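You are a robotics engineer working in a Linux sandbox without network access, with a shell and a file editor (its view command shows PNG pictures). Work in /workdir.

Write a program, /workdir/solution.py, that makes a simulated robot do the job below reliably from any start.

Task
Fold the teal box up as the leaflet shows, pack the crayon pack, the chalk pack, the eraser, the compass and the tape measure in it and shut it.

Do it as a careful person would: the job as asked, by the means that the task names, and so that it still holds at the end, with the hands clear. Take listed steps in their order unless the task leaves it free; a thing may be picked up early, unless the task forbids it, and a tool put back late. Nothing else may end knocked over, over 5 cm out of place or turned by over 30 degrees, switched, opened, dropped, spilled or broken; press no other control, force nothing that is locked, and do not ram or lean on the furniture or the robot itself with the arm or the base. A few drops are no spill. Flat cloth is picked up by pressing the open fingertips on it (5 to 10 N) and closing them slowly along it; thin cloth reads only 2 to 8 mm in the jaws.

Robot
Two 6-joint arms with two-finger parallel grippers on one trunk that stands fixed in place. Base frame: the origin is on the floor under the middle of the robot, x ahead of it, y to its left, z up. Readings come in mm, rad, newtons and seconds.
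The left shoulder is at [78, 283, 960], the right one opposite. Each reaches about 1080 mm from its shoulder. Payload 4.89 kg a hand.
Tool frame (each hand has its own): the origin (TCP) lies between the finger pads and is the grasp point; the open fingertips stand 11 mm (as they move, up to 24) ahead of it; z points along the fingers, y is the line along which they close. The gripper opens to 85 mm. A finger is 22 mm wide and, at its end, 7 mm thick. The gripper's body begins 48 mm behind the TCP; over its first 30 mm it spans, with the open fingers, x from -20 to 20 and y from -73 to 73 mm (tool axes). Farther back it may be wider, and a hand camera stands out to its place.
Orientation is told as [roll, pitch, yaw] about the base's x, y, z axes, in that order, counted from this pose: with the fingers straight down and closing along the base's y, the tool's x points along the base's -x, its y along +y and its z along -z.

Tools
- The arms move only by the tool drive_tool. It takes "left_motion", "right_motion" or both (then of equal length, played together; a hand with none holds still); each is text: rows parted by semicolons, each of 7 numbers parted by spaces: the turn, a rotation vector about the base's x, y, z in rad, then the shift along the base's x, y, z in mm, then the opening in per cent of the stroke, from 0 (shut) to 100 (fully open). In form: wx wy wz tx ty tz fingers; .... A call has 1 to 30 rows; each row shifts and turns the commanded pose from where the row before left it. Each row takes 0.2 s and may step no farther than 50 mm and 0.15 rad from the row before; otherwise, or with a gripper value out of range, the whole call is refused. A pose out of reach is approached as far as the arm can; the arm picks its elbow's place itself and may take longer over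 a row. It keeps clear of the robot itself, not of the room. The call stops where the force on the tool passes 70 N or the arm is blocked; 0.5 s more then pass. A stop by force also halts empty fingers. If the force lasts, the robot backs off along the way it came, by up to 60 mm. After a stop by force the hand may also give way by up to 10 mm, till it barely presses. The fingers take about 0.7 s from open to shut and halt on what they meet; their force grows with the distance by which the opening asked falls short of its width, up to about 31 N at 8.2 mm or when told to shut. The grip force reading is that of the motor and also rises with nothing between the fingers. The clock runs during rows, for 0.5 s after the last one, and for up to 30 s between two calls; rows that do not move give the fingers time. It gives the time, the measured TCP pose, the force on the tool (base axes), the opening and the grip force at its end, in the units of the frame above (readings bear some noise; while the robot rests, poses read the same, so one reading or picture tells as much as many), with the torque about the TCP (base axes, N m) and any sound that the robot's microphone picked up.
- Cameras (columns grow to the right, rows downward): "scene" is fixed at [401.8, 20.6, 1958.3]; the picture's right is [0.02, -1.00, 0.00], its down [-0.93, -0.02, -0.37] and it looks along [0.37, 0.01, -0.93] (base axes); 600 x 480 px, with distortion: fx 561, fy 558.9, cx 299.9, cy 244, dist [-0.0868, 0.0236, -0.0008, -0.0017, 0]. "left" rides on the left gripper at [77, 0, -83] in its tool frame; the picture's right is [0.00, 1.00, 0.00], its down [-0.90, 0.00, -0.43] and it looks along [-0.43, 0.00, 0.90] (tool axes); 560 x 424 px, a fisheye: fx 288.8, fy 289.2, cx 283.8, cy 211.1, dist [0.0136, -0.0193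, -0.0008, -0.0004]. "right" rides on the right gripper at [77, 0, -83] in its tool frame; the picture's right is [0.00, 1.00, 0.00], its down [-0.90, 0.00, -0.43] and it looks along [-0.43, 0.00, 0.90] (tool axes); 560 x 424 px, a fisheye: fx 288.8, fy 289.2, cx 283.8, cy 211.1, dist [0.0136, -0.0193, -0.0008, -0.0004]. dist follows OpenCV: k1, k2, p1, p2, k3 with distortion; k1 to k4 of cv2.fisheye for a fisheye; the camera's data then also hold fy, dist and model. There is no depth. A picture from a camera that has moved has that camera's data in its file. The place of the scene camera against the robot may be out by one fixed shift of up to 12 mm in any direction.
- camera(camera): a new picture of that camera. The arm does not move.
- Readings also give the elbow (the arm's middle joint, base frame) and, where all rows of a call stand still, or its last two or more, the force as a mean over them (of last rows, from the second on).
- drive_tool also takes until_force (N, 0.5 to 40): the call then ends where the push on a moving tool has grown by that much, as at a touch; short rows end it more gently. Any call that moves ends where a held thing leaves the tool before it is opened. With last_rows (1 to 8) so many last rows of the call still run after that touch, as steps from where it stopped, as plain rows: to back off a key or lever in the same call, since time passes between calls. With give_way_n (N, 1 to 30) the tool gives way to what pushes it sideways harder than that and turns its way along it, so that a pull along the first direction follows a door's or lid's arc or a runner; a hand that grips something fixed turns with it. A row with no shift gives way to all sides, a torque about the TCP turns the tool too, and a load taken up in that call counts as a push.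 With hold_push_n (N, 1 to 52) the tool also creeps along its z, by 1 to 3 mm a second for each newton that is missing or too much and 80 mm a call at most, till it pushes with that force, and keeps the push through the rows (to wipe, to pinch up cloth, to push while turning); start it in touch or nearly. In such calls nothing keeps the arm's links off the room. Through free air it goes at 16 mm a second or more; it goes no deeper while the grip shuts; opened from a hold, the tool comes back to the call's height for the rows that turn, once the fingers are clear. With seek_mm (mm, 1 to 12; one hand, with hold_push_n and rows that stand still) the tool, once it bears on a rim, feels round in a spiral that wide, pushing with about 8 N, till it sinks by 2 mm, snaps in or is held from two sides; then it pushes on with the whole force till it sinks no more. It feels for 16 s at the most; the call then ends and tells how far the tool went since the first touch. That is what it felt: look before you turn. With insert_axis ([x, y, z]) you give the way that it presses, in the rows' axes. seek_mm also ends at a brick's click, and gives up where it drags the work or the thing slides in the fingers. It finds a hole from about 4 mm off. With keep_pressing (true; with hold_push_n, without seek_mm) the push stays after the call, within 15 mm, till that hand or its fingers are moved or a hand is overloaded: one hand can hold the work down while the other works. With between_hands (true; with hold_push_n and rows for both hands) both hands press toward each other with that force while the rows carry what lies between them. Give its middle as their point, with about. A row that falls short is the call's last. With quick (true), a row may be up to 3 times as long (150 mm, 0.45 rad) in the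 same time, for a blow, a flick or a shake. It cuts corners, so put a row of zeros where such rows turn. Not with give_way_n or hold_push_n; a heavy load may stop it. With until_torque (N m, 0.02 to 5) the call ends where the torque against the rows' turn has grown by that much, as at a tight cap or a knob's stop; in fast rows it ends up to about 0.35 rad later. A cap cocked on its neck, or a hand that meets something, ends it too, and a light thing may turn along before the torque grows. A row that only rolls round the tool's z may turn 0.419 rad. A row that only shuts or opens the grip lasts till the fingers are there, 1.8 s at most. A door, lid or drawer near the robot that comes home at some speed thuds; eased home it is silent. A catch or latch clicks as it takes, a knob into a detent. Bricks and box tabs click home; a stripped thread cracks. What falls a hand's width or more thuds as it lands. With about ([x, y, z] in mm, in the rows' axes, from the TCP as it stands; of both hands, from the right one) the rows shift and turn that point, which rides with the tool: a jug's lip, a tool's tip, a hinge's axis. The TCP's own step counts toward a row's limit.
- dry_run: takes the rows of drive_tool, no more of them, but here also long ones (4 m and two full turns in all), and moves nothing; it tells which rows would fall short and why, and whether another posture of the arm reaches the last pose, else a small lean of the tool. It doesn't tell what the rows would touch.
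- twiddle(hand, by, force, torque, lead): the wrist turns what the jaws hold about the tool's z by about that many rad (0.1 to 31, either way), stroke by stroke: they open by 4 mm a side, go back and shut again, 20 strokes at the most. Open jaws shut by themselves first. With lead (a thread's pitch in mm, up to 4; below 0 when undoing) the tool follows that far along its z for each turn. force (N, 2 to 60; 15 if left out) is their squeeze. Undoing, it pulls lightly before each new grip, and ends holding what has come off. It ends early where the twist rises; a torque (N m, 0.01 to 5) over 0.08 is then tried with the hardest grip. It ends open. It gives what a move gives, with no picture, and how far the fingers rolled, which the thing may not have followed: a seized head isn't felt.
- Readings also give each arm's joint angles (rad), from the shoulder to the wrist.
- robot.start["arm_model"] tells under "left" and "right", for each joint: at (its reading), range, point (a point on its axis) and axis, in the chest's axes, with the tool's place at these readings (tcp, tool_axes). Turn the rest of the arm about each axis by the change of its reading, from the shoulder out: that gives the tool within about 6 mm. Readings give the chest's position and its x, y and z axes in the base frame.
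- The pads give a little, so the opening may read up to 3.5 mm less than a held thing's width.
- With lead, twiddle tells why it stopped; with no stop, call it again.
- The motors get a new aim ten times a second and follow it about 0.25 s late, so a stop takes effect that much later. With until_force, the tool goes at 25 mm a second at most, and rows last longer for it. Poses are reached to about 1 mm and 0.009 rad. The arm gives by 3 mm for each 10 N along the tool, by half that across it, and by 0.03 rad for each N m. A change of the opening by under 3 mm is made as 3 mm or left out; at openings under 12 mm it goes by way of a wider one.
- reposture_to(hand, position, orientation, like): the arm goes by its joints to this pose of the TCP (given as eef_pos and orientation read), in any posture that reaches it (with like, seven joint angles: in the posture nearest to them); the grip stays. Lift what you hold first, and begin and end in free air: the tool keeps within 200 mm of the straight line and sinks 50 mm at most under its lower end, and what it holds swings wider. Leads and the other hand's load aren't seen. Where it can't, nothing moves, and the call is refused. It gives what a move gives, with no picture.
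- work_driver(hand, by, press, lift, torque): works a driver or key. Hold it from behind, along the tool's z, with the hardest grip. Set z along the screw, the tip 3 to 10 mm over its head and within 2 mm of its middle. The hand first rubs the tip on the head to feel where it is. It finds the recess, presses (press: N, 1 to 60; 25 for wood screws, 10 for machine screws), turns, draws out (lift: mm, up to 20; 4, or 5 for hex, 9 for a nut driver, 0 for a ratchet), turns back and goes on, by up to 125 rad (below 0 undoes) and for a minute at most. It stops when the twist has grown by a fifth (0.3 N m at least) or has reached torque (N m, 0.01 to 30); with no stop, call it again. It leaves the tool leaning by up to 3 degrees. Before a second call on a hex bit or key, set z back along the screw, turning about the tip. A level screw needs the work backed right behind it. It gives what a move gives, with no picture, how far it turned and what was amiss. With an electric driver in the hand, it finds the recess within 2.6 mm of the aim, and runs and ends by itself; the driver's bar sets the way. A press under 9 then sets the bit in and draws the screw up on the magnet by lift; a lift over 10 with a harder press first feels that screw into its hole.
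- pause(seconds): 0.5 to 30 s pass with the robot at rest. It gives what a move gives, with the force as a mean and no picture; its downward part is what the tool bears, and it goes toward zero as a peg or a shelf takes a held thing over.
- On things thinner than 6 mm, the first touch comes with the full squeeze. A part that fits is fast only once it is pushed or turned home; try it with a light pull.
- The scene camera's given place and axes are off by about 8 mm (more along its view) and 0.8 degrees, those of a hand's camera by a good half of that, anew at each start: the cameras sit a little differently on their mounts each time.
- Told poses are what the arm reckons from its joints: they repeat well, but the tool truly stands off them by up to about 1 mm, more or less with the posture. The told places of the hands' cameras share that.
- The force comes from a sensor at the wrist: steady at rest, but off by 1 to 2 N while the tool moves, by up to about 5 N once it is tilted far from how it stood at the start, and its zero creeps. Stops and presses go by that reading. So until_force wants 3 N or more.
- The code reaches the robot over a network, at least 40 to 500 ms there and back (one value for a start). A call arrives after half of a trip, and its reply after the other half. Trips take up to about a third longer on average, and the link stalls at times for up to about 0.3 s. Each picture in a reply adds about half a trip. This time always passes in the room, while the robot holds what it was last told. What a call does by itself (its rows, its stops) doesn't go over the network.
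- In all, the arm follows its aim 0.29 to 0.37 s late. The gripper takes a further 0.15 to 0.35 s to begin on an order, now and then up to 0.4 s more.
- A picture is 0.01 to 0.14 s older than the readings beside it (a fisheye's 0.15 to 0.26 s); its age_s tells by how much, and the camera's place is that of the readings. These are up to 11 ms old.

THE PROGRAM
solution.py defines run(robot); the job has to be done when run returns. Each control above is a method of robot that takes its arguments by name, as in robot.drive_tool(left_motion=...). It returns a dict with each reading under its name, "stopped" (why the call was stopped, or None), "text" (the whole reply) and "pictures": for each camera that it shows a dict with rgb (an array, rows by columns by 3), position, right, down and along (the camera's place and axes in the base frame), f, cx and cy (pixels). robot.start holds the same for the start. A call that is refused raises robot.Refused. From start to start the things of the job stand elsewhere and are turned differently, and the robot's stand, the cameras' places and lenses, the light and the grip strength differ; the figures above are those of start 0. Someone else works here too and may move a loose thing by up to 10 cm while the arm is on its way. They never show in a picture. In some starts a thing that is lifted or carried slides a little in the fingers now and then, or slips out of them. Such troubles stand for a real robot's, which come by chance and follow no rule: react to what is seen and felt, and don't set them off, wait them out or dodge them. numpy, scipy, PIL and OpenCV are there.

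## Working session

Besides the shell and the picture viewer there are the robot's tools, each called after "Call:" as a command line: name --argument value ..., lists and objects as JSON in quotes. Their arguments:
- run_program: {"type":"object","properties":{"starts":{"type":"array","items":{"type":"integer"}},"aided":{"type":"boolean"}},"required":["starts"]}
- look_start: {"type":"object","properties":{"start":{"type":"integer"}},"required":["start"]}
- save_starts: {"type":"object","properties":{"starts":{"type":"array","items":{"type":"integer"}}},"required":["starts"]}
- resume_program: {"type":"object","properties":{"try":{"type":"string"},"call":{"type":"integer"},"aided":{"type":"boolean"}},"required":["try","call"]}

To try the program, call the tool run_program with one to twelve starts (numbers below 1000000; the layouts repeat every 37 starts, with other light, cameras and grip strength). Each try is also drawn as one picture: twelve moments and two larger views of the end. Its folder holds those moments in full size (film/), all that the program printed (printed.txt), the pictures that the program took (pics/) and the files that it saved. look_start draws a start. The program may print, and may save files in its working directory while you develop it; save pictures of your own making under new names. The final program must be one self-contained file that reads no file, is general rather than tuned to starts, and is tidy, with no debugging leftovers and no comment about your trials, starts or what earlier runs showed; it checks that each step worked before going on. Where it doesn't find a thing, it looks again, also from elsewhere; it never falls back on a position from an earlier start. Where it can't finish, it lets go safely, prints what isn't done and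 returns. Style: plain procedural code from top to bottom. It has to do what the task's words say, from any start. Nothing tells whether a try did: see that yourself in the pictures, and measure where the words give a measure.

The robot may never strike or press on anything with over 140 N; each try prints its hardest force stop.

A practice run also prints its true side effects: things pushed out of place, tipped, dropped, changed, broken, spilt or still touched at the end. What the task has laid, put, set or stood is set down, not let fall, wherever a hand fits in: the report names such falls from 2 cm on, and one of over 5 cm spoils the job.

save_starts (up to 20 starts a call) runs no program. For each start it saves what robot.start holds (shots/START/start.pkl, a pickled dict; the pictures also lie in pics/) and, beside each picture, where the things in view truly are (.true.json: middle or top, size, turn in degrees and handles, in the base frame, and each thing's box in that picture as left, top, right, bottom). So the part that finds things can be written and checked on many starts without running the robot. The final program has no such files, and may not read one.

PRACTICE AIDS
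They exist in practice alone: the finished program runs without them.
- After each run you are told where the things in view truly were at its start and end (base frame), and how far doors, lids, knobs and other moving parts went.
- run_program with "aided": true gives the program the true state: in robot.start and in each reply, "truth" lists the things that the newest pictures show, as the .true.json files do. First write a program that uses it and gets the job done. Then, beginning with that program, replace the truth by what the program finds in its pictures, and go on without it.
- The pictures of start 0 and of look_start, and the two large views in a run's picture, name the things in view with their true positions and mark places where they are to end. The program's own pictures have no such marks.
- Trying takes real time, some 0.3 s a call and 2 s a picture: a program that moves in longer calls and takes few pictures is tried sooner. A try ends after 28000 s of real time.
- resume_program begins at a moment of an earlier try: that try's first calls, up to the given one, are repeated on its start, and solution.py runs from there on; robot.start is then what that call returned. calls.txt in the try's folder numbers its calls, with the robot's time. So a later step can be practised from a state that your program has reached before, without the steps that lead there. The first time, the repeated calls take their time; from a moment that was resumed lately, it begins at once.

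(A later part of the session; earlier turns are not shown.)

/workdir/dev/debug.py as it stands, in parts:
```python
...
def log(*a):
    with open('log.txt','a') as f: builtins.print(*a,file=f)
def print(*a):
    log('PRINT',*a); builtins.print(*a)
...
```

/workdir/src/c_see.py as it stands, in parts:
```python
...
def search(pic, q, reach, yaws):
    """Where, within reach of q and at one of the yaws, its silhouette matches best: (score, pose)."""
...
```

```bash
cd /workdir; ls runs | tail -14; grep -n -E "press_home|roll_over|bear_down|pinch|fold_front|STAGE|true_sides|crease_front" runs/064_start3/log.txt | cut -c1-250 | head -120
```

```text
063_start28
063_start29
064_start0
064_start2
064_start3
064_start30
064_start31
064_start32
064_start33
064_start34
064_start35
064_start36
064_start4
064_start5
1:STAGE 0 call 0 0s finding the box and sliding it into reach
23:STAGE 1 call 29 66s folding the sides
66:STAGE 2 call 73 172s folding the ears
102:STAGE 3 call 112 270s rolling the front wall over
114: m124 296s true_sides:918 r[130.4 -15.2 110.6] F[ 1.   0.7 -0.8] o0.0 Fs=84 Ns=83 Ffe=86 Nfe=87 Fbe=86 Nbe=86 d(1.0,2.3,-0.2) 
115: m125 299s true_sides:918 r[126.3 -16.1 110.3] F[ 1.1  0.5 -0.8] o0.0 Fs=91 Ns=83 Ffe=86 Nfe=87 Fbe=86 Nbe=86 d(1.0,2.3,-0.2) 
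116: m126 301s true_sides:918 r[-130.1  -16.2  109.4] F[ 1.2  0.6 -0.3] o0.0 Fs=91 Ns=83 Ffe=86 Nfe=87 Fbe=86 Nbe=86 d(1.0,2.3,-0.2) 
117: m127 304s true_sides:918 r[-125.6  -15.8  109.6] F[ 1.2  0.2 -0.9] o0.0 Fs=91 Ns=88 Ffe=86 Nfe=87 Fbe=86 Nbe=86 d(1.0,2.3,-0.2) 
118: m128 307s true_sides:920 r[-16.6 -65.1 239.2] F[ 0.3  0.3 -0.5] o0.0 Fs=91 Ns=88 Ffe=86 Nfe=87 Fbe=86 Nbe=86 d(1.0,2.3,-0.2) 
119:LOOK 129 307s true_sides:920 (776,-55,0.1) d(0.2,2.3,-0.1) Fs=90 Ns=89 Ffe=87 Nfe=87 Fbe=85 Nbe=83/86
138: m149 353s crease_front:932 r[   0.2 -141.2  110.1] F[ 0.5  0.5 -0.2] o40.0 Fs=90 Ns=88 Nfe=87 Fbe=86 Nbe=86 fw=1 top=1 in=78 d(1.0,1.7,0.1) 
139: m150 356s crease_front:932 r[   0.3 -139.8   48.9] F[0.7 3.4 0.1] o2.8 Fs=90 Ffe=86 Nfe=87 Fbe=86 Nbe=86 fw=1 top=1 in=78 d(1.0,1.7,0.1) 
140: m151 358s crease_front:933 r[   0.3 -115.8   78.5] F[ 0.7  4.6 -3.5] o2.8 Fs=90 Ffe=87 Nfe=87 Fbe=86 Nbe=86 fw=33 top=1 in=66 d(1.0,1.7,0.1) 
141: m152 360s crease_front:934 r[   0.4 -117.8   75.5] F[ 0.3 -0.2  0.8] o40.0 Fs=90 Ffe=87 Nfe=87 Fbe=86 Nbe=86 fw=23 top=1 in=67 d(1.0,0.7,0.1) 
142: m153 362s crease_front:935 r[  -0.1 -117.7  125.7] F[ 0.1 -0.4  0.2] o40.0 Fs=90 Ns=88 Nfe=87 Fbe=86 Nbe=86 fw=23 top=1 in=67 d(1.0,0.7,0.1) 
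143: m154 364s crease_front:937 r[-17.2 -95.6 239.2] F[ 0.6  0.4 -0.5] o0.0 Fs=90 Ns=88 Ffe=87 Nfe=87 Fbe=86 Nbe=86 fw=23 d(1.0,0.7,0.1) 
144:LOOK 155 364s crease_front:937 (777,-54,-0.1) d(1.2,1.7,0.1) Fs=89 Ns=89 Ffe=86 Nfe=87 Fbe=86 Nbe=82/86 fw=14/23 in=81
145: m156 367s roll_over:952 r[  74.9 -124.9  129.9] F[ 2.   1.  -1.2] o70.1 Fs=90 Ns=88 Ffe=87 Fbe=86 Nbe=86 top=1 in=67 d(1.2,1.7,0.1) 
146: m157 370s roll_over:952 r[ 75.6 -65.5  81.7] F[ 1.5 -2.5  0. ] o70.4 Fs=89 Ns=88 Ffe=90 Fbe=86 Nbe=86 fw=89 top=1 in=67 d(1.2,1.7,0.1) 
147: m158 371s roll_over:955 r[ 75.7 -67.9  80.7] F[ 2.5 -6.  -2.8] o63.5 Fs=89 Ns=88 Ffe=91 Fbe=86 Nbe=86 fw=91 top=1 in=67 d(1.2,2.7,0.1) 
148: m159 372s roll_over:956 r[ 75.6 -69.3  79.3] F[ 2.2 -1.6  0.5] o62.9 Fs=89 Ns=88 Ffe=90 Fbe=86 Nbe=86 fw=90 top=1 in=67 d(1.2,2.7,0.1) 
149: m160 374s roll_over:955 r[ 75.6 -71.5  77.3] F[ 3.7 -5.9 -4. ] o54.9 Fs=89 Ns=88 Ffe=91 Fbe=86 Nbe=86 fw=90 top=1 in=67 d(1.2,2.7,0.1) 
150: m161 375s roll_over:956 r[ 75.3 -73.1  76.9] F[ 3.  -1.4 -1.4] o53.9 Fs=89 Ns=88 Ffe=90 Fbe=86 Nbe=86 fw=90 top=1 in=67 d(1.2,2.7,0.1) 
151: m162 376s roll_over:955 r[ 75.6 -75.1  75.5] F[ 1.6 -4.4 -2.3] o48.0 Fs=89 Ns=88 Ffe=91 Fbe=86 Nbe=86 fw=90 top=1 in=67 d(1.2,2.7,0.1) 
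152: m163 378s roll_over:956 r[ 75.3 -76.4  75.1] F[ 2.8 -1.4 -0.9] o47.1 Fs=89 Ns=88 Ffe=90 Fbe=86 Nbe=86 fw=89 top=1 in=67 d(1.2,2.7,0.1) 
153: m164 379s roll_over:955 r[ 75.2 -77.6  73.9] F[ 0.9 -2.9 -2.5] o41.9 Fs=89 Ns=88 Ffe=90 Fbe=86 Nbe=86 fw=90 top=1 in=67 d(1.2,2.7,0.1) 
154: m165 380s roll_over:956 r[ 75.9 -78.2  69.4] F[ 0.8 -1.8 -0.1] o41.5 Fs=89 Ns=88 Ffe=90 Fbe=86 Nbe=86 fw=88 top=1 in=73 d(1.2,2.7,0.1) 
155: m166 382s roll_over:955 r[ 75.5 -78.3  68.7] F[ 2.5 -2.6 -2.6] o37.2 Fs=89 Ns=88 Ffe=90 Fbe=86 Nbe=86 fw=90 top=1 in=73 d(1.2,2.7,0.1) 
156: m167 383s roll_over:956 r[ 75.  -77.   64.3] F[ 1.9 -1.2  0.4] o36.9 Fs=89 Ns=88 Ffe=90 Fbe=86 Nbe=86 fw=89 top=2 in=88 d(1.2,2.7,0.1) 
157: m168 384s roll_over:955 r[ 75.6 -77.9  63.4] F[ 0.1 -2.2 -1.1] o34.1 Fs=89 Ns=88 Ffe=90 Fbe=86 Nbe=86 fw=89 top=2 in=93 d(1.2,2.7,0.1) 
158: m169 385s roll_over:956 r[ 75.3 -75.6  58.8] F[ 1.4 -0.4  1.2] o32.9 Fs=89 Ns=88 Ffe=90 Fbe=86 Nbe=86 fw=89 top=4 in=108 d(1.2,2.7,0.1) 
159: m170 387s roll_over:955 r[ 75.5 -76.8  58.2] F[ 2.7 -3.  -0.9] o28.8 Fs=89 Ns=88 Ffe=90 Fbe=86 Nbe=86 fw=88 top=4 in=115 d(1.2,2.7,0.1) 
160: m172 390s roll_over:956 r[ 75.6 -74.7  56.7] F[ 2.1 -2.2  2.3] o27.9 Fs=89 Ns=88 Ffe=89 Fbe=86 Nbe=86 fw=87 top=6 in=122 d(1.2,2.7,0.1) 
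161: m173 391s roll_over:955 r[ 75.6 -75.3  56.4] F[ 1.3 -3.7  1.5] o24.8 Fs=89 Ns=88 Ffe=90 Fbe=86 Nbe=86 fw=88 top=5 in=127 d(1.2,2.7,0.1) 
162: m175 394s roll_over:956 r[ 75.2 -72.4  55.2] F[1.7 3.  2.2] o23.2 Fs=89 Ns=88 Ffe=90 Fbe=86 Nbe=86 fw=89 top=7 in=131 d(1.2,2.7,0.1) 
163: m176 396s roll_over:955 r[ 75.  -73.   55.2] F[2.4 1.6 2.3] o20.1 Fs=89 Ns=88 Ffe=90 Fbe=86 Nbe=86 fw=90 top=7 in=137 d(1.2,2.7,0.1) 
164: m177 397s roll_over:956 r[ 75.2 -71.3  53.9] F[-1.   3.6 12. ] o18.3 Fs=89 Ns=89 Ffe=90 Fbe=86 Nbe=86 fw=90 top=13 in=136 d(1.2,2.7,0.1) 
165: m178 398s roll_over:955 r[ 75.1 -71.4  53. ] F[-0.1  4.2  9.4] o18.0 Fs=89 Ns=89 Ffe=90 Fbe=86 Nbe=86 fw=90 top=16 in=136 d(1.2,2.7,0.1) 
166: m179 399s roll_over:956 r[ 75.4 -69.8  50.6] F[-2.   6.  20.8] o16.1 Fs=90 Ns=89 Ffe=90 Fbe=86 Nbe=86 fw=90 top=28 in=132 d(1.2,2.7,0.1) 
167: m180 401s pinch:970 r[ 75.7 -72.1  45.1] F[ 1.   6.8 10.7] o11.5 Fs=90 Ns=90 Ffe=90 Fbe=86 Nbe=86 fw=91 top=48 in=126 d(1.2,2.7,0.1) 
170: m183 406s press_home:975 l[-55.8 -67.1  83.4] F[0.4 0.7 1.1] o0.0 Fs=90 Ns=90 Ffe=90 Nfe=90 Fbe=86 Nbe=86 fw=91 top=58 in=121 d(2.2,1.7,0.1) 
171: m184 407s bear_down:964 l[-55.9 -68.1  79.3] F[-0.   0.8 10.1] o0.0 Fs=90 Ns=90 Ffe=90 Nfe=90 Fbe=86 Nbe=86 fw=91 top=58 in=121 d(2.2,1.7,0.1) 
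172: m185 409s bear_down:964 l[-56.  -67.9  78.4] F[-2.7  1.1 24.8] o0.0 Fs=90 Ns=90 Ffe=90 Nfe=90 Fbe=86 Nbe=86 fw=91 top=59 in=120 d(2.2,1.7,0.1) 
173: m186 411s pinch:970 r[ 75.9 -74.2  43.2] F[-0.7  2.2 -0.6] o13.3 Fs=90 Ns=90 Ffe=90 Nfe=90 Fbe=86 Nbe=86 fw=90 top=63 in=112 d(2.2,1.7,0.1) 
174: m187 413s pinch:970 r[ 75.9 -74.7  43.7] F[ 1.9 -2.1  0. ] o9.3 Fs=90 Ns=90 Ffe=90 Nfe=90 Fbe=86 Nbe=86 fw=90 top=65 in=115 d(2.2,1.7,0.1) 
175: m188 416s pinch:970 r[ 76.1 -73.4  43.7] F[-0.5  1.9 -1. ] o13.3 Fs=90 Ns=90 Ffe=90 Nfe=90 Fbe=86 Nbe=86 fw=89 top=71 in=103 d(2.2,1.7,0.1) 
176: m189 417s pinch:970 r[ 75.9 -75.   44.2] F[ 2.4 -1.2 -0.3] o9.3 Fs=90 Ns=90 Ffe=90 Nfe=90 Fbe=86 Nbe=86 fw=90 top=70 in=110 d(2.2,1.7,0.1) 
177: m190 419s pinch:970 r[ 76.  -74.5  44.3] F[ 0.2  0.6 -0.5] o13.3 Fs=90 Ns=89 Ffe=90 Nfe=90 Fbe=86 Nbe=86 fw=90 top=77 in=102 d(2.2,1.7,0.1) 
178: m191 420s press_home:984 l[-55.4 -67.9  81.7] F[0.6 0.9 0.9] o0.0 Fs=90 Ns=89 Ffe=90 Nfe=90 Fbe=85 Nbe=86 fw=89 top=63 in=108 d(2.2,-0.3,0.1) 
179: m192 428s pinch:970 r[ 75.4 -74.4  43.8] F[0.5 0.4 0.2] o9.3 Fs=90 Ns=89 Ffe=90 Nfe=90 Fbe=85 Nbe=86 fw=90 top=63 in=117 d(1.2,1.7,0.1) 
180: m193 430s bear_down:964 l[-55.2 -68.   78.8] F[-0.3  2.2 10.1] o0.0 Fs=90 Ns=89 Ffe=90 Nfe=90 Fbe=85 Nbe=86 fw=90 top=63 in=117 d(1.2,1.7,0.1) 
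181: m194 431s bear_down:964 l[-54.8 -69.2  77.1] F[ 0.3 -1.7 22.5] o0.0 Fs=90 Ns=89 Ffe=90 Nfe=90 Fbe=85 Nbe=86 fw=90 top=63 in=117 d(1.2,1.7,0.1) 
182: m195 432s bear_down:964 l[-54.9 -69.1  76.8] F[-2.9 -0.2 35.2] o0.0 Fs=90 Ns=89 Ffe=90 Nfe=90 Fbe=85 Nbe=86 fw=90 top=63 in=116 d(1.2,1.7,0.1) 
183: m196 434s pinch:970 r[ 74.8 -73.8  43.9] F[-0.1  1.9 -1. ] o13.6 Fs=90 Ns=89 Ffe=90 Nfe=90 Fbe=85 Nbe=86 fw=90 top=69 in=106 d(1.2,1.7,0.1) 
184: m197 436s pinch:970 r[ 75.2 -73.9  44.4] F[-1.4 -0.1 -0.3] o9.3 Fs=90 Ns=89 Ffe=90 Nfe=90 Fbe=85 Nbe=86 fw=90 top=69 in=111 d(2.2,1.7,0.1) 
185: m198 439s pinch:970 r[ 75.8 -74.1  44.2] F[0.5 0.1 0. ] o13.3 Fs=90 Ns=89 Ffe=90 Nfe=90 Fbe=85 Nbe=86 fw=90 top=69 in=109 d(2.2,1.7,0.1) 
186: m199 440s pinch:970 r[ 75.1 -73.7  44.1] F[ 0.8 -0.1  0.1] o9.3 Fs=90 Ns=89 Ffe=90 Nfe=90 Fbe=85 Nbe=86 fw=90 top=70 in=110 d(2.2,1.7,0.1) 
187: m200 442s pinch:970 r[ 75.5 -73.8  43.8] F[ 0.6 -0.1 -0.3] o13.3 Fs=90 Ns=89 Ffe=90 Nfe=90 Fbe=85 Nbe=86 fw=90 top=70 in=108 d(2.2,1.7,0.1) 
188: m201 444s press_home:984 l[-55.3 -67.6  81.7] F[0.9 1.  0.5] o0.0 Fs=90 Ns=89 Ffe=90 Nfe=90 Fbe=85 Nbe=86 fw=89 top=64 in=108 d(2.2,1.7,-0.9) 
189: m202 452s pinch:970 r[ 75.1 -74.   43.7] F[ 0.7  0.3 -0.4] o9.3 Fs=90 Ns=89 Ffe=90 Nfe=90 Fbe=85 Nbe=86 fw=90 top=64 in=116 d(0.2,2.7,0.1) 
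190: m203 453s bear_down:964 l[-54.8 -68.1  78.3] F[0.3 1.9 9.1] o0.0 Fs=90 Ns=89 Ffe=90 Nfe=90 Fbe=85 Nbe=86 fw=90 top=64 in=116 d(0.2,2.7,0.1) 
191: m204 454s bear_down:964 l[-54.7 -68.6  77.3] F[ 0.7 -0.6 19.9] o0.0 Fs=90 Ns=89 Ffe=90 Nfe=90 Fbe=85 Nbe=86 fw=90 top=64 in=116 d(0.2,2.7,0.1) 
192: m205 456s pinch:970 r[ 74.7 -73.5  44.5] F[ 0.6  1.8 -0.2] o13.6 Fs=90 Ns=89 Ffe=90 Nfe=90 Fbe=85 Nbe=86 fw=90 top=66 in=109 d(0.2,2.7,0.1) 
193: m206 458s pinch:970 r[ 75.3 -73.9  43.9] F[ 2.2  0.2 -0.1] o9.3 Fs=90 Ns=89 Ffe=90 Nfe=90 Fbe=85 Nbe=86 fw=90 top=69 in=111 d(0.2,2.7,0.1) 
194: m207 459s pinch:970 r[ 74.9 -73.5  44.3] F[ 0.1  1.8 -0.3] o13.6 Fs=90 Ns=89 Ffe=90 Nfe=90 Fbe=85 Nbe=86 fw=90 top=69 in=106 d(0.2,2.7,0.1) 
195: m208 461s pinch:970 r[ 74.8 -73.6  44.2] F[ 1.3 -0.4  0.1] o9.3 Fs=90 Ns=89 Ffe=90 Nfe=90 Fbe=85 Nbe=86 fw=90 top=70 in=110 d(0.2,2.7,0.1) 
196: m209 463s pinch:970 r[ 75.1 -74.3  44.2] F[0.5 0.  0.1] o13.3 Fs=90 Ns=89 Ffe=90 Nfe=90 Fbe=85 Nbe=86 fw=90 top=70 in=109 d(0.2,2.7,0.1) 
197: m210 464s press_home:984 l[-56.  -67.4  81.4] F[1.1 0.7 0.8] o0.0 Fs=90 Ns=89 Ffe=90 Nfe=90 Fbe=85 Nbe=86 fw=90 top=64 in=108 d(1.2,1.7,-0.9) 
198: m211 472s pinch:970 r[ 75.3 -73.9  43.9] F[0.5 0.1 0.2] o9.3 Fs=90 Ns=89 Ffe=90 Nfe=90 Fbe=85 Nbe=86 fw=90 top=63 in=116 d(-0.8,2.7,0.1) 
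199: m212 473s bear_down:964 l[-55.7 -67.6  78.5] F[ 0.3  1.  10.4] o0.0 Fs=90 Ns=89 Ffe=90 Nfe=90 Fbe=85 Nbe=86 fw=90 top=63 in=116 d(-0.8,2.7,0.1) 
200: m213 474s bear_down:964 l[-55.3 -68.7  76.9] F[-1.7 -1.4 23.8] o0.0 Fs=90 Ns=89 Ffe=90 Nfe=90 Fbe=85 Nbe=86 fw=90 top=64 in=116 d(-0.8,2.7,0.1) 
201: m214 475s bear_down:964 l[-55.2 -69.2  76.4] F[-2.7  0.2 37.5] o0.0 Fs=90 Ns=89 Ffe=90 Nfe=90 Fbe=85 Nbe=86 fw=90 top=64 in=116 d(-0.8,2.7,0.1) 
202: m215 476s bear_down:964 l[-55.2 -69.2  76.4] F[-3.1 -0.1 38.8] o0.0 Fs=90 Ns=89 Ffe=90 Nfe=90 Fbe=85 Nbe=86 fw=90 top=64 in=116 d(-0.8,2.7,0.1) 
203: m216 478s pinch:970 r[ 74.9 -73.8  44.6] F[ 0.2  1.6 -0.5] o13.6 Fs=90 Ns=89 Ffe=90 Nfe=90 Fbe=85 Nbe=86 fw=90 top=68 in=107 d(-0.8,2.7,0.1) 
204: m217 481s pinch:970 r[ 75.2 -73.8  44.5] F[-1.7 -0.2  1.5] o9.3 Fs=90 Ns=89 Ffe=90 Nfe=90 Fbe=85 Nbe=86 fw=90 top=70 in=110 d(-0.8,2.7,0.1) 
205: m218 483s pinch:970 r[ 75.4 -73.6  44.3] F[ 0.6 -0.1  0.1] o13.3 Fs=90 Ns=89 Ffe=90 Nfe=90 Fbe=85 Nbe=86 fw=90 top=70 in=109 d(-0.8,2.7,0.1) 
206: m219 485s pinch:970 r[ 74.7 -73.8  44.1] F[ 0.8  0.1 -0.1] o9.3 Fs=90 Ns=89 Ffe=90 Nfe=90 Fbe=85 Nbe=86 fw=90 top=70 in=110 d(-0.8,2.7,0.1) 
207: m220 487s pinch:970 r[ 75.  -73.7  44. ] F[0.6 0.3 0.1] o13.3 Fs=90 Ns=89 Ffe=90 Nfe=90 Fbe=85 Nbe=86 fw=90 top=70 in=108 d(-0.8,2.7,0.1) 
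208: m221 488s press_home:984 l[-55.6 -67.8  81.7] F[0.7 0.5 0.9] o0.0 Fs=90 Ns=89 Ffe=90 Nfe=90 Fbe=85 Nbe=86 fw=90 top=64 in=108 d(0.2,1.7,-0.9) 
209: m222 492s pinch:970 r[ 74.8 -73.6  44.1] F[ 0.3  0.2 -0.5] o9.3 Fs=90 Ns=89 Ffe=90 Nfe=90 Fbe=85 Nbe=86 fw=90 top=64 in=116 d(-1.8,2.7,0.1) 
210: m223 495s pinch:970 r[ 74.8 -73.3  44.5] F[0.5 0.4 0.2] o60.5 Fs=90 Ns=89 Ffe=89 Nfe=89 Fbe=85 Nbe=86 fw=83 top=46 in=88 d(-1.8,-0.3,0.1) 
211: m224 496s bear_down:964 l[-55.5 -67.9  78.1] F[-1.3  1.2  9.6] o0.0 Fs=90 Ns=89 Ffe=89 Nfe=89 Fbe=85 Nbe=86 fw=83 top=47 in=88 d(-1.8,-0.3,0.1) 
212: m225 497s bear_down:964 l[-55.4 -67.9  77.3] F[-2.9  1.3 22.7] o0.0 Fs=90 Ns=89 Ffe=89 Nfe=89 Fbe=85 Nbe=86 fw=83 top=51 in=83 d(-1.8,-0.3,0.1) 
213: m226 498s bear_down:964 l[-55.2 -68.4  76.6] F[-5.6  2.1 38. ] o0.0 Fs=90 Ns=89 Ffe=89 Nfe=89 Fbe=85 Nbe=86 fw=82 top=54 in=80 d(-1.8,-0.3,0.1) 
214: m227 499s bear_down:964 l[-54.4 -68.3  74.5] F[-3.2  3.  41. ] o0.0 Fs=90 Ns=89 Ffe=89 Nfe=89 Fbe=85 Nbe=86 fw=83 top=55 in=80 d(-1.8,-1.3,0.1) 
215: m228 500s bear_down:964 l[-55.9 -67.3  48.8] F[0.3 1.2 2. ] o0.0 Fs=90 Ns=89 Ffe=89 Nfe=89 Fbe=85 Nbe=86 fw=85 top=48 in=94 d(-8.7,-23.4,7.1) 
216: m229 501s bear_down:964 l[-55.8 -67.   40.5] F[0.7 1.8 3. ] o0.0 Fs=90 Ns=89 Ffe=89 Nfe=89 Fbe=85 Nbe=86 fw=87 top=49 in=100 d(-8.7,-24.4,7.1) 
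217: m230 502s bear_down:964 l[-55.9 -67.   31.4] F[0.9 1.8 3.3] o0.0 Fs=90 Ns=89 Ffe=89 Nfe=89 Fbe=85 Nbe=86 fw=87 top=50 in=101 d(-7.7,-25.4,7.1) 
220: m233 507s press_home:989 r[ 74.8 -75.  130. ] F[0.1 0.2 0. ] o60.5 Fs=90 Ns=89 Ffe=87 Nfe=87 Fbe=85 Nbe=86 fw=52 top=41 in=80 d(-17.8,-11.4,13.1) 
223: m236 514s fold_front:1004 r[-17.7 -64.  239.1] F[ 0.3  0.9 -0.7] o0.0 Fs=90 Ns=89 Ffe=87 Nfe=87 Nbe=86 fw=52 top=41 in=80 d(-17.8,-11.4,13.1) 
225:LOOK 237 514s fold_front:1004 (759,-67,13.0) d(0.6,1.9,0.0) Fs=89 Ns=90 Ffe=86 Nfe=87 Fbe=86 Nbe=83/86 fw=51 top=38/41 in=83/80
233: m245 530s roll_over:952 r[  75.4 -124.7  130.5] F[ 1.5  1.  -1. ] o70.7 Fs=90 Ns=89 Ffe=87 Fbe=85 Nbe=86 fw=52 top=41 in=80 d(-0.2,1.4,0.2) 
234: m246 533s roll_over:952 r[ 75.  -64.9  81.3] F[ 2.8 -2.5  0.1] o71.3 Fs=90 Ns=89 Ffe=90 Fbe=85 Nbe=86 fw=90 top=41 in=79 d(0.7,1.2,0.2) 
235: m247 535s roll_over:955 r[ 75.7 -67.3  81. ] F[ 4.7 -8.9 -2.6] o63.5 Fs=90 Ns=89 Ffe=91 Fbe=85 Nbe=86 fw=90 top=41 in=79 bw=1 d(0.9,2.2,0.2) 
236: m248 536s roll_over:956 r[ 75.6 -69.   79.8] F[ 2.9 -1.8 -1.1] o62.3 Fs=90 Ns=89 Ffe=90 Fbe=85 Nbe=86 fw=90 top=41 in=79 d(0.9,2.2,0.2) 
237: m249 537s roll_over:955 r[ 75.4 -71.4  78.9] F[ 4.9 -7.1 -2.8] o55.5 Fs=90 Ns=89 Ffe=90 Fbe=85 Nbe=86 fw=90 top=41 in=79 d(0.9,2.2,0.2) 
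238: m250 538s roll_over:956 r[ 75.1 -72.8  77.7] F[ 3.  -1.1 -0.5] o54.9 Fs=90 Ns=89 Ffe=90 Fbe=85 Nbe=86 fw=90 top=41 in=79 d(0.9,2.2,0.2) 
239: m251 540s roll_over:955 r[ 75.6 -74.9  76.1] F[ 2.2 -6.  -3.4] o48.0 Fs=90 Ns=89 Ffe=90 Fbe=85 Nbe=86 fw=90 top=41 in=79 d(0.9,2.2,0.2) 
240: m252 541s roll_over:956 r[ 75.  -76.1  75.7] F[ 3.6 -1.5 -1.2] o47.1 Fs=90 Ns=89 Ffe=90 Fbe=85 Nbe=86 fw=90 top=41 in=79 d(0.9,2.2,0.2) 
241: m253 543s roll_over:955 r[ 74.9 -77.4  74.6] F[ 3.4 -4.7 -3.8] o41.9 Fs=90 Ns=89 Ffe=90 Fbe=85 Nbe=86 fw=90 top=41 in=79 d(0.9,2.2,0.2) 
242: m254 544s roll_over:956 r[ 75.3 -78.3  69.8] F[ 1.9 -3.   1.1] o41.2 Fs=90 Ns=89 Ffe=90 Fbe=85 Nbe=86 fw=88 top=41 in=79 d(0.9,2.2,0.2) 
243: m255 545s roll_over:955 r[ 75.3 -78.1  69. ] F[ 3.4 -2.6 -0.6] o37.5 Fs=90 Ns=89 Ffe=90 Fbe=85 Nbe=86 fw=90 top=41 in=79 d(0.9,2.2,0.2) 
244: m256 546s roll_over:956 r[ 75.3 -77.6  65.6] F[ 0.2 -2.5  0.8] o37.5 Fs=90 Ns=89 Ffe=89 Fbe=85 Nbe=86 fw=87 top=41 in=79 d(0.9,2.2,0.2) 
245: m257 548s roll_over:955 r[ 75.3 -77.6  64.2] F[ 3.1 -2.6 -0.4] o32.9 Fs=90 Ns=89 Ffe=90 Fbe=85 Nbe=86 fw=90 top=41 in=79 d(0.9,2.2,0.2) 
246: m258 549s roll_over:956 r[ 75.2 -76.3  59.4] F[ 1.8 -3.5  0.9] o33.2 Fs=90 Ns=89 Ffe=89 Fbe=85 Nbe=86 fw=86 top=41 in=79 d(0.9,2.2,0.2) 
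247: m259 550s roll_over:955 r[ 75.3 -76.1  58.7] F[ 2.7 -3.2 -0.6] o28.5 Fs=90 Ns=89 Ffe=90 Fbe=85 Nbe=86 fw=90 top=41 in=79 d(0.9,2.2,0.2) 
248: m260 551s roll_over:956 r[ 74.8 -74.6  56.5] F[ 1.3 -2.3  1.8] o28.5 Fs=90 Ns=89 Ffe=89 Fbe=85 Nbe=86 fw=86 top=45 in=84 d(0.9,2.2,0.2) 
249: m261 552s roll_over:955 r[ 75.  -74.8  56.1] F[ 2.1 -3.8 -0.5] o23.6 Fs=90 Ns=89 Ffe=90 Fbe=85 Nbe=86 fw=89 top=46 in=92 d(0.9,2.2,0.2) 
250: m262 554s roll_over:956 r[ 75.2 -73.8  54.9] F[ 0.1 -1.9  2.4] o22.9 Fs=90 Ns=89 Ffe=89 Fbe=85 Nbe=86 fw=86 top=50 in=95 d(0.9,2.2,0.2) 
251: m263 555s roll_over:955 r[ 74.9 -74.2  54.4] F[ 1.5 -4.2  0.8] o18.3 Fs=90 Ns=89 Ffe=90 Fbe=85 Nbe=86 fw=89 top=50 in=104 d(0.9,2.2,0.2) 
252: m264 556s roll_over:956 r[ 75.2 -72.3  48.3] F[0.7 0.7 3. ] o17.1 Fs=90 Ns=89 Ffe=90 Fbe=85 Nbe=86 fw=89 top=55 in=108 d(0.9,2.2,0.2) 
253: m265 558s roll_over:955 r[ 75.5 -73.5  47.6] F[ 2.8 -0.3  1.2] o14.3 Fs=90 Ns=89 Ffe=90 Fbe=85 Nbe=86 fw=90 top=55 in=114 d(0.9,2.2,0.2) 
254: m267 560s roll_over:956 r[ 75.1 -72.3  38.6] F[-0.9  2.7  0.9] o13.6 Fs=90 Ns=89 Ffe=90 Fbe=85 Nbe=86 fw=90 top=59 in=116 d(0.9,2.2,0.2) 
255: m268 562s pinch:970 r[ 75.2 -73.4  38.1] F[0.6 6.8 0.7] o9.3 Fs=90 Ns=89 Ffe=90 Fbe=85 Nbe=86 fw=90 top=60 in=120 d(0.9,2.2,0.2) 
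258:  !! press_home:975 left hand out of reach, approached as far as the arm can: row 4 (row 4: the arm would meet the other arm; short by 13.0 mm and 0.035 rad)
259: m272 567s press_home:975 l[-55.4 -67.4  83.4] F[1.4 0.7 1.9] o0.0 Fs=90 Ns=89 Ffe=90 Nfe=90 Fbe=85 Nbe=86 fw=90 top=60 in=119 d(2.7,0.7,0.2) 
260: m273 568s bear_down:964 l[-55.5 -68.1  79. ] F[-0.4  0.6  9.8] o0.0 Fs=90 Ns=89 Ffe=90 Nfe=90 Fbe=85 Nbe=86 fw=90 top=60 in=119 d(2.7,0.7,0.2) 
261: m274 569s bear_down:964 l[-55.6 -68.6  78.3] F[-2.2  3.1 23.9] o0.0 Fs=90 Ns=89 Ffe=90 Nfe=90 Fbe=85 Nbe=86 fw=90 top=61 in=119 d(2.7,0.7,0.2) 
262: m275 570s bear_down:964 l[-55.6 -68.5  78.2] F[-2.2  1.8 24.1] o0.0 Fs=90 Ns=89 Ffe=90 Nfe=90 Fbe=85 Nbe=86 fw=90 top=62 in=118 d(2.7,0.7,0.2) 
263: m276 572s pinch:970 r[ 75.1 -74.5  38.1] F[ 0.8  3.  -0.1] o14.9 Fs=90 Ns=89 Ffe=90 Nfe=90 Fbe=85 Nbe=86 fw=89 top=73 in=99 d(2.5,-0.2,-0.8) 
```

```bash
cd /workdir; sed -n 264,300p runs/064_start3/log.txt | cut -c1-220; echo; sed -n 166,195p runs/064_start4/log.txt | cut -c1-200; grep -n -E "click" runs/064_*/log.txt | cut -c1-250
```

```text
 m277 574s pinch:970 r[ 75.2 -75.8  37.9] F[ 1.2 -2.3  1.8] o9.3 Fs=90 Ns=88 Ffe=90 Nfe=90 Fbe=85 Nbe=86 fw=90 top=72 in=109 d(2.5,-0.2,0.2) 
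 m278 576s pinch:970 r[ 75.6 -75.7  38. ] F[ 0.3  0.4 -0.2] o13.3 Fs=90 Ns=89 Ffe=90 Nfe=90 Fbe=85 Nbe=86 fw=90 top=78 in=101 d(2.5,-0.2,0.2) 
 m279 578s pinch:970 r[ 75.2 -75.8  37.5] F[ 0.3 -0.9  0.5] o9.3 Fs=90 Ns=89 Ffe=90 Nfe=90 Fbe=85 Nbe=86 fw=90 top=79 in=102 d(2.5,-0.2,0.2) 
 m280 580s pinch:970 r[ 75.  -75.7  38. ] F[ 0.4 -0.2 -0.2] o13.3 Fs=90 Ns=89 Ffe=90 Nfe=90 Fbe=85 Nbe=86 fw=90 top=80 in=99 d(2.5,-0.2,0.2) heard: click, click
 m281 582s pinch:970 r[ 75.6 -75.7  37.6] F[0.4 0.1 0.2] o60.8 Fs=90 Ns=89 Ffe=90 Nfe=90 Fbe=85 Nbe=86 fw=90 top=80 in=99 d(2.5,-0.2,0.2) 
 m282 584s bear_down:964 l[-55.  -69.   76.4] F[-2.5  2.2 36.6] o0.0 Fs=90 Ns=89 Ffe=90 Nfe=90 Fbe=85 Nbe=86 fw=90 top=80 in=99 d(2.5,-0.2,0.2) 
 m283 585s bear_down:964 l[-54.9 -70.   76.2] F[-3.5  3.1 44.9] o0.0 Fs=90 Ns=89 Ffe=90 Nfe=90 Fbe=85 Nbe=86 fw=90 top=84 in=96 d(2.5,-0.2,0.2) 
  !! let_go:551 left hand out of reach, approached as far as the arm can: row 2 (row 2: the arm would meet the other arm; short by 4.0 mm and 0.0 rad)
 m284 586s let_go:551 l[-55.9 -67.8  90.4] F[1.1 0.3 0.6] o0.0 Fs=90 Ns=89 Ffe=90 Nfe=90 Fbe=85 Nbe=86 fw=89 top=85 in=94 d(2.5,-0.2,0.2) 
  !! let_go:553 left hand out of reach, approached as far as the arm can: row 1 (row 1: the arm would meet the other arm; short by 40.0 mm and 0.0 rad)
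 m285 587s let_go:553 l[-55.8 -67.8  90.8] F[1.3 0.  0.5] o0.0 Fs=90 Ns=89 Ffe=90 Nfe=90 Fbe=85 Nbe=86 fw=89 top=85 in=94 d(2.5,-0.2,0.2) 
 m286 589s press_home:989 r[ 75.1 -75.  129.4] F[ 0.5 -0.2  0. ] o60.8 Fs=90 Ns=89 Ffe=90 Nfe=90 Fbe=85 Nbe=86 fw=89 top=85 in=94 d(2.5,-0.2,0.2) 
  !! aside:558 left hand out of reach, approached as far as the arm can: row 3 (row 3: the arm would meet the other arm; short by 18.0 mm and 0.0 rad)
 m288 593s aside:558 l[-60.1 364.3 223.5] F[ 0.2 -0.4  0.7] o0.0 Fs=90 Ns=89 Ffe=90 Nfe=90 Fbe=85 fw=89 top=85 in=94 d(2.5,-0.2,0.2) 
 m289 594s aside:558 l[-59.8 363.8 223.5] F[-0.  -0.5  0.5] o0.0 Fs=90 Ns=89 Ffe=90 Nfe=90 Fbe=85 fw=89 top=85 in=94 d(2.5,-0.2,0.2) 
 m290 598s fold_front:1004 r[-16.8 -63.8 239.3] F[ 0.8  0.3 -0.6] o0.0 Fs=90 Ns=89 Ffe=90 Nfe=90 Nbe=86 fw=89 top=85 in=94 d(2.5,-0.2,0.2) 
LOOK 291 598s fold_front:1004 (762,-69,12.9) d(0.7,2.1,0.1) Fs=89 Ns=90 Ffe=90 Nfe=90 Fbe=85 Nbe=83/86 fw=91 top=92/85 in=88/94
STAGE 4 call 291 598s folding the lid's wings and flap
 m292 602s park:567 r[-431.7 -260.2  259.7] F[0.7 0.4 0.1] o0.0 Fs=90 Ns=89 Fbe=85 Nbe=86 d(0.7,2.1,0.1) 
 m293 604s inspect:1169 l[ 68.7 415.3 204.5] F[-0.6  0.5  0.8] o0.0 Fbe=85 Nbe=86 d(0.7,2.1,0.1) 
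FIND 294 604s r140 chalk pack chalk (70,415,0 y86 t0 l0) s0.80 err(0.5,1.0,0.0,0) T0 | chalk (59,420,0 y86 t0 l1) s0.27 err(12.2,-2.0,-8.0,0) T0 |
 m295 608s inspect:1172 l[117.4 462.  114.4] F[0.4 0.3 0.9] o0.0 Fbe=85 Nbe=86 d(0.7,2.1,0.1) 
 m297 610s inspect:1172 l[ 71.1 481.6 114.5] F[ 0.6 -0.2  0.8] o0.0 Fbe=85 Nbe=86 d(0.7,2.1,0.1) 
MEAS 298 chalk (71,416,0 y86 t0 l0) err(0.0,0.1,0.0,0) T0 [(52, 52), (42, 42)]
WAY ('left', array([0, 0, 0, 2]), 'e18.0 tw-89')
 m299 617s travel:513 l[ 70.  415.9  94.7] F[ 0.4 -0.1  0.9] o49.6 Fs=90 Fbe=85 Nbe=86 d(0.7,2.1,0.1) 
 m300 619s pick:1212 l[ 70.2 416.1  80.3] F[-0.1 -0.2  1.1] o49.6 Fs=90 Fbe=85 Nbe=86 d(0.7,2.1,0.1) 
 m301 622s pick:1213 l[ 69.6 416.1  25.5] F[-0.2 -0.4  1. ] o49.6 Fs=90 Fbe=85 Nbe=86 d(0.7,2.1,0.1) 
 m302 624s pick:1214 l[ 69.6 416.1  25.8] F[-0.2 -0.6  3.5] o36.0 Fs=90 Fbe=85 Nbe=86 d(0.7,2.1,0.1) 
 m303 626s travel:513 l[ 54.9 398.8  65. ] F[-0.   0.3  1.3] o4.7 Fs=90 Fbe=85 Nbe=86 d(0.7,2.1,0.1) stopped in row 5 (left hand): the held thing left the tool
PUT chalk (-0,332,0 y0 t0 l0) e18.8 False o 4.7
 m304 630s park:567 l[-243.2  557.   259.2] F[0.7 0.  0.3] o0.0  d(0.7,2.1,0.1) 
OBSTRUCT chalk pack 0 332
 m305 634s hold:545 r[ -0.7 146.1 109.3] F[ 1.6  0.  -0.5] o0.0 Fs=90 Ns=89 Fbe=85 Nbe=86 d(0.7,2.1,0.1) 
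 m306 635s feel_down:520 r[ -0.5 146.7  48.1] F[ 1.4  0.2 -0.3] o0.0 Fs=90 Ns=89 Fbe=85 Nbe=86 d(0.7,2.1,0.1) 
 m307 637s feel_down:521 r[ -0.5 146.5  28.2] F[1.1 0.  0. ] o0.0 Fs=90 Ns=89 Fbe=85 Nbe=86 d(0.7,2.1,0.1) 
 m308 638s hold:545 r[ -0.5 146.5  28.4] F[ 1.1  0.3 -0.1] o0.0 Fs=90 Ns=89 Fbe=85 Nbe=86 d(0.7,2.1,0.1) 

 m191 425s let_go:551 l[-4.3 57.9 51.6] F[-0.4  1.8 -2.5] o0.0 Fs=90 Ns=90 Ffe=90 Fbe=84 Nbe=86 fw=91 top=44 in=127 d(2.2,-1.4,0.1) 
 m192 426s let_go:553 l[ -4.3  57.6 110.4] F[-0.6  1.4 -2.1] o0.0 Fs=91 Ns=91 Ffe=90 Fbe=84 Nbe=86 fw=91 top=50 in=124 d(2.2,-1.4,0.1) 
 m193 429s press_home:975 l[-56.  -68.6  81.9] F[-0.6  1.2 -0.7] o0.0 Fs=91 Ns=91 Ffe=90 Nfe=90 Fbe=84 Nbe=86 fw=91 top=58 in=121 d(2.2,-1.4,0.1) 
 m194 430s bear_down:964 l[-56.2 -68.4  78. ] F[-1.4  2.2  7.8] o0.0 Fs=91 Ns=91 Ffe=90 Nfe=90 Fbe=84 Nbe=86 fw=91 top=59 in=121 d(2.2,-1.4,0.1) 
 m195 431s bear_down:964 l[-56.2 -68.4  77.7] F[-6.5  3.1 23.4] o0.0 Fs=91 Ns=91 Ffe=90 Nfe=90 Fbe=84 Nbe=86 fw=90 top=59 in=120 d(2.2,-1.4,0.1) 
 m196 433s bear_down:964 l[-56.2 -68.4  77.5] F[-7.5  3.5 27.2] o0.0 Fs=91 Ns=91 Ffe=90 Nfe=90 Fbe=84 Nbe=86 fw=90 top=60 in=120 d(2.2,-1.4,0.1) 
 m197 435s pinch:970 r[ 76.3 -75.2  41.4] F[ 1.7  2.2 -0.2] o14.1 Fs=90 Ns=90 Ffe=90 Nfe=90 Fbe=84 Nbe=86 fw=89 top=72 in=102 d(2.2,-2.4,0.1) 
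 m198 437s pinch:970 r[ 77.3 -76.3  41.7] F[-0.2 -1.8  0.1] o9.2 Fs=90 Ns=90 Ffe=90 Nfe=90 Fbe=84 Nbe=86 fw=90 top=70 in=110 d(2.2,-1.4,0.1) 
 m199 439s pinch:970 r[ 76.9 -76.2  41.3] F[ 1.   0.1 -0.2] o13.3 Fs=90 Ns=90 Ffe=90 Nfe=90 Fbe=84 Nbe=86 fw=90 top=80 in=99 d(2.2,-2.4,0.1) heard: click, click
 m200 442s pinch:970 r[ 76.8 -76.3  42.1] F[ 0.8 -0.1 -0.1] o59.9 Fs=90 Ns=90 Ffe=90 Nfe=90 Fbe=84 Nbe=86 fw=90 top=80 in=99 d(3.2,-2.4,0.1) 
 m201 443s bear_down:964 l[-55.1 -68.7  73.9] F[-7.3  4.  35.2] o0.0 Fs=90 Ns=90 Ffe=90 Nfe=90 Fbe=84 Nbe=86 fw=90 top=89 in=91 d(3.2,-2.4,0.1) 
 m202 444s bear_down:964 l[-54.9 -69.4  73.2] F[-8.   4.2 44.1] o0.0 Fs=90 Ns=90 Ffe=90 Nfe=90 Fbe=84 Nbe=86 fw=90 top=94 in=86 d(3.2,-2.4,0.1) 
 m203 446s let_go:551 l[-54.9 -68.3  92.9] F[-0.6  0.9 -1.5] o0.0 Fs=90 Ns=90 Ffe=90 Nfe=90 Fbe=84 Nbe=86 fw=89 top=94 in=86 d(3.2,-2.4,0.1) 
 m204 447s let_go:553 l[-55.4 -68.7 129.7] F[-0.6  1.3 -0.7] o0.0 Fs=90 Ns=90 Ffe=90 Nfe=90 Fbe=84 Nbe=86 fw=89 top=94 in=86 d(3.2,-2.4,0.1) 
 m205 450s press_home:989 r[ 74.6 -76.1 129.4] F[ 1.  -0.3 -0.7] o59.9 Fs=90 Ns=90 Ffe=90 Nfe=90 Fbe=84 Nbe=86 fw=89 top=94 in=86 d(3.2,-2.4,0.1) 
 m206 453s aside:558 l[-60.4 365.1 223.9] F[ 0.7  0.5 -1.2] o0.0 Fs=90 Ns=90 Ffe=90 Nfe=90 Fbe=84 fw=89 top=94 in=86 d(3.2,-2.4,0.1) 
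 m207 454s aside:558 l[-60.2 364.7 223.9] F[ 0.3  0.7 -0.9] o0.0 Fs=90 Ns=90 Ffe=90 Nfe=90 Fbe=84 fw=89 top=94 in=86 d(3.2,-2.4,0.1) 
 m208 456s fold_front:1004 r[-17.2 -64.8 238.6] F[ 0.6 -0.2 -1.5] o0.0 Fs=90 Ns=90 Ffe=90 Nfe=90 Nbe=86 fw=89 top=94 in=86 d(3.2,-2.4,0.1) 
LOOK 209 456s fold_front:1004 (779,-29,0.1) d(0.9,0.4,-0.1) Fs=89 Ns=91 Ffe=90 Nfe=90 Fbe=82 Nbe=82/86 fw=91/89 top=92 in=88/86
STAGE 4 call 209 456s folding the lid's wings and flap
 m210 460s park:567 r[-379.7 -390.3  259.5] F[ 1.1  0.3 -0.4] o0.0 Ns=90 Fbe=84 Nbe=86 d(0.9,0.4,-0.1) 
 m211 463s inspect:1169 l[-42.6 459.7 204.9] F[-0.4  0.8 -0.1] o0.0 Fbe=84 Nbe=86 d(0.9,0.4,-0.1) 
FIND 212 463s r140 chalk pack chalk (-43,459,0 y9 t0 l0) s0.86 err(0.8,-0.4,0.0,-0) T0 | chalk (-47,458,0 y21 t0 l1) s0.35 err(4.1,0.3,-8.0,-12) T0 |
 m213 467s inspect:1172 l[ -8.8 515.4 114.8] F[-0.1 -0.2 -0.4] o0.0  d(0.9,0.4,-0.1) 
 m215 469s inspect:1172 l[-57.6 524.1 115.2] F[ 0.3 -0.1 -1. ] o0.0  d(0.9,0.4,-0.1) 
MEAS 216 chalk (-43,459,0 y9 t0 l0) err(0.2,-0.2,0.0,-0) T0 [(52, 52), (52, 52)]
WAY ('left', array([0, 0, 0, 2]), 'e18.9 tw8')
 m217 474s travel:513 l[-43.9 458.1  93.6] F[-0.1  0.3  0.1] o49.6 Fbe=84 Nbe=86 d(0.9,0.4,-0.1) 
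 m218 475s pick:1212 l[-44.  458.   79.2] F[-0.3  0.3 -0.6] o49.6 Fbe=84 Nbe=86 d(0.9,0.4,-0.1) 
 m219 478s pick:1213 l[-43.6 457.9  23.9] F[ 0.2  0.6 -0.6] o49.6 Fbe=84 Nbe=86 d(0.9,0.4,-0.1) 
runs/064_start0/log.txt:177: m191 413s pinch:970 r[ 76.9 -75.4  42.7] F[-1.   0.6 -0.5] o13.3 Fs=90 Ns=90 Ffe=90 Nfe=90 Fbe=85 Nbe=86 fw=90 top=80 in=98 d(3.4,-1.2,-0.2) heard: click, click
runs/064_start2/log.txt:185: m202 412s pinch:970 r[ 76.4 -76.6  42. ] F[-0.   0.1 -0.3] o13.2 Fs=90 Ns=90 Ffe=90 Nfe=90 Fbe=84 Nbe=86 fw=90 top=82 in=97 d(2.9,-0.4,0.0) heard: click, click
runs/064_start3/log.txt:267: m280 580s pinch:970 r[ 75.  -75.7  38. ] F[ 0.4 -0.2 -0.2] o13.3 Fs=90 Ns=89 Ffe=90 Nfe=90 Fbe=85 Nbe=86 fw=90 top=80 in=99 d(2.5,-0.2,0.2) heard: click, click
runs/064_start30/log.txt:178: m197 419s pinch:970 r[ 75.4 -76.1  38.3] F[ 0.2 -2.9  0. ] o9.7 Fs=90 Ns=90 Ffe=90 Nfe=90 Fbe=86 Nbe=85 fw=90 top=81 in=100 d(1.6,-0.8,0.4) heard: click, click
runs/064_start31/log.txt:172: m186 406s pinch:970 r[ 76.2 -76.6  42. ] F[ 0.1 -0.4  0.3] o13.3 Fs=90 Ns=90 Ffe=90 Nfe=90 Fbe=86 Nbe=85 fw=90 top=86 in=94 d(3.5,-1.9,0.3) heard: click, click
runs/064_start32/log.txt:183: m198 440s pinch:970 r[ 76.2 -74.4  42.9] F[ 0.2 -0.8  0.3] o13.3 Fs=90 Ns=89 Ffe=90 Nfe=90 Fbe=85 Nbe=86 fw=90 top=82 in=97 d(3.6,-0.2,0.2) heard: click, click
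runs/064_start33/log.txt:231: m242 530s pinch:970 r[ 76.5 -76.4  39.6] F[ 2.3 -1.4  0.7] o9.6 Fs=90 Ns=90 Ffe=90 Nfe=90 Fbe=86 Nbe=85 fw=90 top=81 in=100 d(2.1,-1.9,0.4) heard: click, click
runs/064_start34/log.txt:230: m241 577s pinch:970 r[ 76.4 -75.7  41.1] F[-0.   0.1 -0.5] o13.3 Fs=89 Ns=89 Ffe=90 Nfe=90 Fbe=84 Nbe=86 fw=90 top=81 in=98 d(3.5,-0.9,0.4) heard: click, click
runs/064_start35/log.txt:176: m191 398s pinch:970 r[ 76.6 -77.2  40.8] F[ 0.8 -0.6 -0.2] o13.2 Fs=91 Ns=90 Ffe=90 Nfe=90 Fbe=85 Nbe=86 fw=90 top=81 in=98 d(3.8,-2.0,-0.0) heard: click, click
runs/064_start36/log.txt:192: m206 492s pinch:970 r[ 76.7 -74.7  42.2] F[-0.  -0.3  0.3] o13.3 Fs=90 Ns=90 Ffe=90 Nfe=90 Fbe=85 Nbe=87 fw=90 top=81 in=98 d(1.1,-0.3,1.0) heard: click, click
runs/064_start4/log.txt:174: m199 439s pinch:970 r[ 76.9 -76.2  41.3] F[ 1.   0.1 -0.2] o13.3 Fs=90 Ns=90 Ffe=90 Nfe=90 Fbe=84 Nbe=86 fw=90 top=80 in=99 d(2.2,-2.4,0.1) heard: click, click
runs/064_start5/log.txt:177: m191 375s pinch:970 r[ 76.1 -76.5  41. ] F[-0.3 -1.  -0.5] o13.2 Fs=89 Ns=89 Ffe=90 Nfe=90 Fbe=85 Nbe=86 fw=90 top=81 in=98 d(3.4,-1.7,-0.8) heard: click, click
```

```bash
cd /workdir; mv dev/extra.py dev/extra_harness.py; cat > /tmp/e.py <<'E'
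import glob,re
rows=[]
for f in sorted(glob.glob('/workdir/runs/0[56]*/log.txt')):
    L=open(f).read().split('\n')
    idx=[i for i,l in enumerate(L) if re.search(r' press_home:\d+ [lr]\[',l)]
    if not idx: continue
    i=idx[0]; n=0; first=None; tops=[]
    m=re.search(r'\[\s*(-?[\d.]+)\s+(-?[\d.]+)\s+(-?[\d.]+)\s*\]',L[i]); d=re.search(r'd\((-?[\d.]+),(-?[\d.]+)',L[i])
    if not d or not -60<float(m[1])<-50: continue
    ok=False
    for l in L[i:]:
        if 'pinch' in l: n+=1; tops.append(re.search(r'top=(\d+)',l)[1] if 'top=' in l else '?')
        if 'click' in l: ok=True; break
        if 'LOOK' in l: break
    end=[l for l in L[i:] if 'fold_front' in l and 'top=' in l and not l.startswith('LOOK')]
    rows.append((float(m[2])-float(d[2]),f[14:25],n,ok,','.join(tops[:6]),re.search(r'top=\d+ in=\d+',end[0])[0] if end else ''))
for r in sorted(rows): print(f'{r[0]:.1f}',*r[1:])
E
python3 /tmp/e.py
```

```text
-69.8 062_start14 3 True 70,70,81 top=93 in=86
-69.2 057_start31 3 True 70,70,81 top=93 in=86
-69.0 061_start6/ 25 False 70,70,71,72,72,63 top=40 in=79
-68.9 061_start3/ 7 True 66,69,69,70,76,63 top=87 in=92
-68.8 055_start31 3 True 70,70,80 
-68.8 061_start10 5 True 66,70,76,78,80 top=93 in=86
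-68.8 063_start22 5 True 74,71,71,71,83 top=93 in=86
-68.8 064_start3/ 25 False 63,65,71,70,77,63 top=41 in=80
-68.7 062_start6/ 5 True 70,70,78,79,80 top=85 in=94
-68.7 064_start32 7 True 64,68,72,70,74,63 top=90 in=89
-68.6 064_start36 3 True 70,70,81 top=93 in=86
-68.2 063_start26 7 True 70,70,75,76,78,63 top=83 in=96
-68.2 061_start14 3 True 70,70,81 top=93 in=86
-68.1 060_start5/ 3 True 67,70,80 top=89 in=90
-68.1 061_start12 5 True 68,70,77,78,80 top=93 in=86
-68.1 061_start7/ 5 True 70,70,80,80,80 top=93 in=86
-67.9 060_start9/ 5 True 68,70,70,70,81 top=93 in=86
-67.9 063_start27 3 True 70,70,81 top=93 in=86
-67.7 064_start30 4 True 72,71,80,81 top=93 in=86
-67.6 061_start8/ 7 True 70,70,80,79,80,70 top=93 in=86
-67.5 064_start0/ 3 True 71,70,80 top=93 in=86
-67.5 064_start34 3 True 70,70,81 top=93 in=86
-67.4 062_start13 7 True 70,70,70,70,78,62 top=93 in=86
-67.4 062_start15 3 True 71,69,80 top=93 in=86
-67.4 063_start21 7 True 70,70,70,70,80,65 top=93 in=86
-67.3 062_start1/ 5 True 70,70,79,80,80 top=93 in=86
-67.3 062_start11 4 True 70,70,80,80 top=93 in=86
-67.2 054_start20 8 True 46,48,60,52,55,61 
-67.2 061_start13 5 True 70,70,80,80,80 top=93 in=86
-67.2 064_start2/ 9 True 63,66,68,70,71,59 top=93 in=86
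-67.2 064_start4/ 3 True 72,70,80 top=94 in=86
-67.1 063_start19 5 True 70,70,80,80,80 top=93 in=86
-67.1 064_start31 7 True 70,70,78,79,80,70 top=93 in=86
-66.9 064_start35 3 True 70,70,81 top=93 in=86
-66.9 064_start33 4 True 70,70,79,81 top=93 in=86
-66.8 060_start2/ 3 True 70,70,80 top=93 in=86
-66.8 063_start18 4 True 70,70,80,80 top=93 in=86
-66.7 063_start24 7 True 68,70,75,76,79,64 top=93 in=86
-66.7 063_start25 7 True 70,69,70,70,70,61 top=93 in=86
-66.5 064_start5/ 3 True 70,70,81 top=91 in=88
-66.3 063_start29 3 True 70,70,81 top=93 in=86
-66.2 057_start1/ 3 True 70,70,80 top=93 in=86
-66.2 063_start16 7 True 65,70,70,70,78,63 top=93 in=86
-66.1 060_start17 7 True 70,70,70,70,79,64 top=93 in=86
-66.1 061_start0/ 4 True 70,70,80,80 top=93 in=86
-65.9 061_start1/ 3 True 70,70,80 top=93 in=86
-65.8 061_start11 3 True 71,70,80 top=93 in=86
-65.5 063_start23 7 True 64,67,69,70,70,62 top=93 in=86
-65.3 063_start28 3 True 70,70,80 top=93 in=86
-64.3 061_start4/ 3 True 70,71,83 top=93 in=86
```

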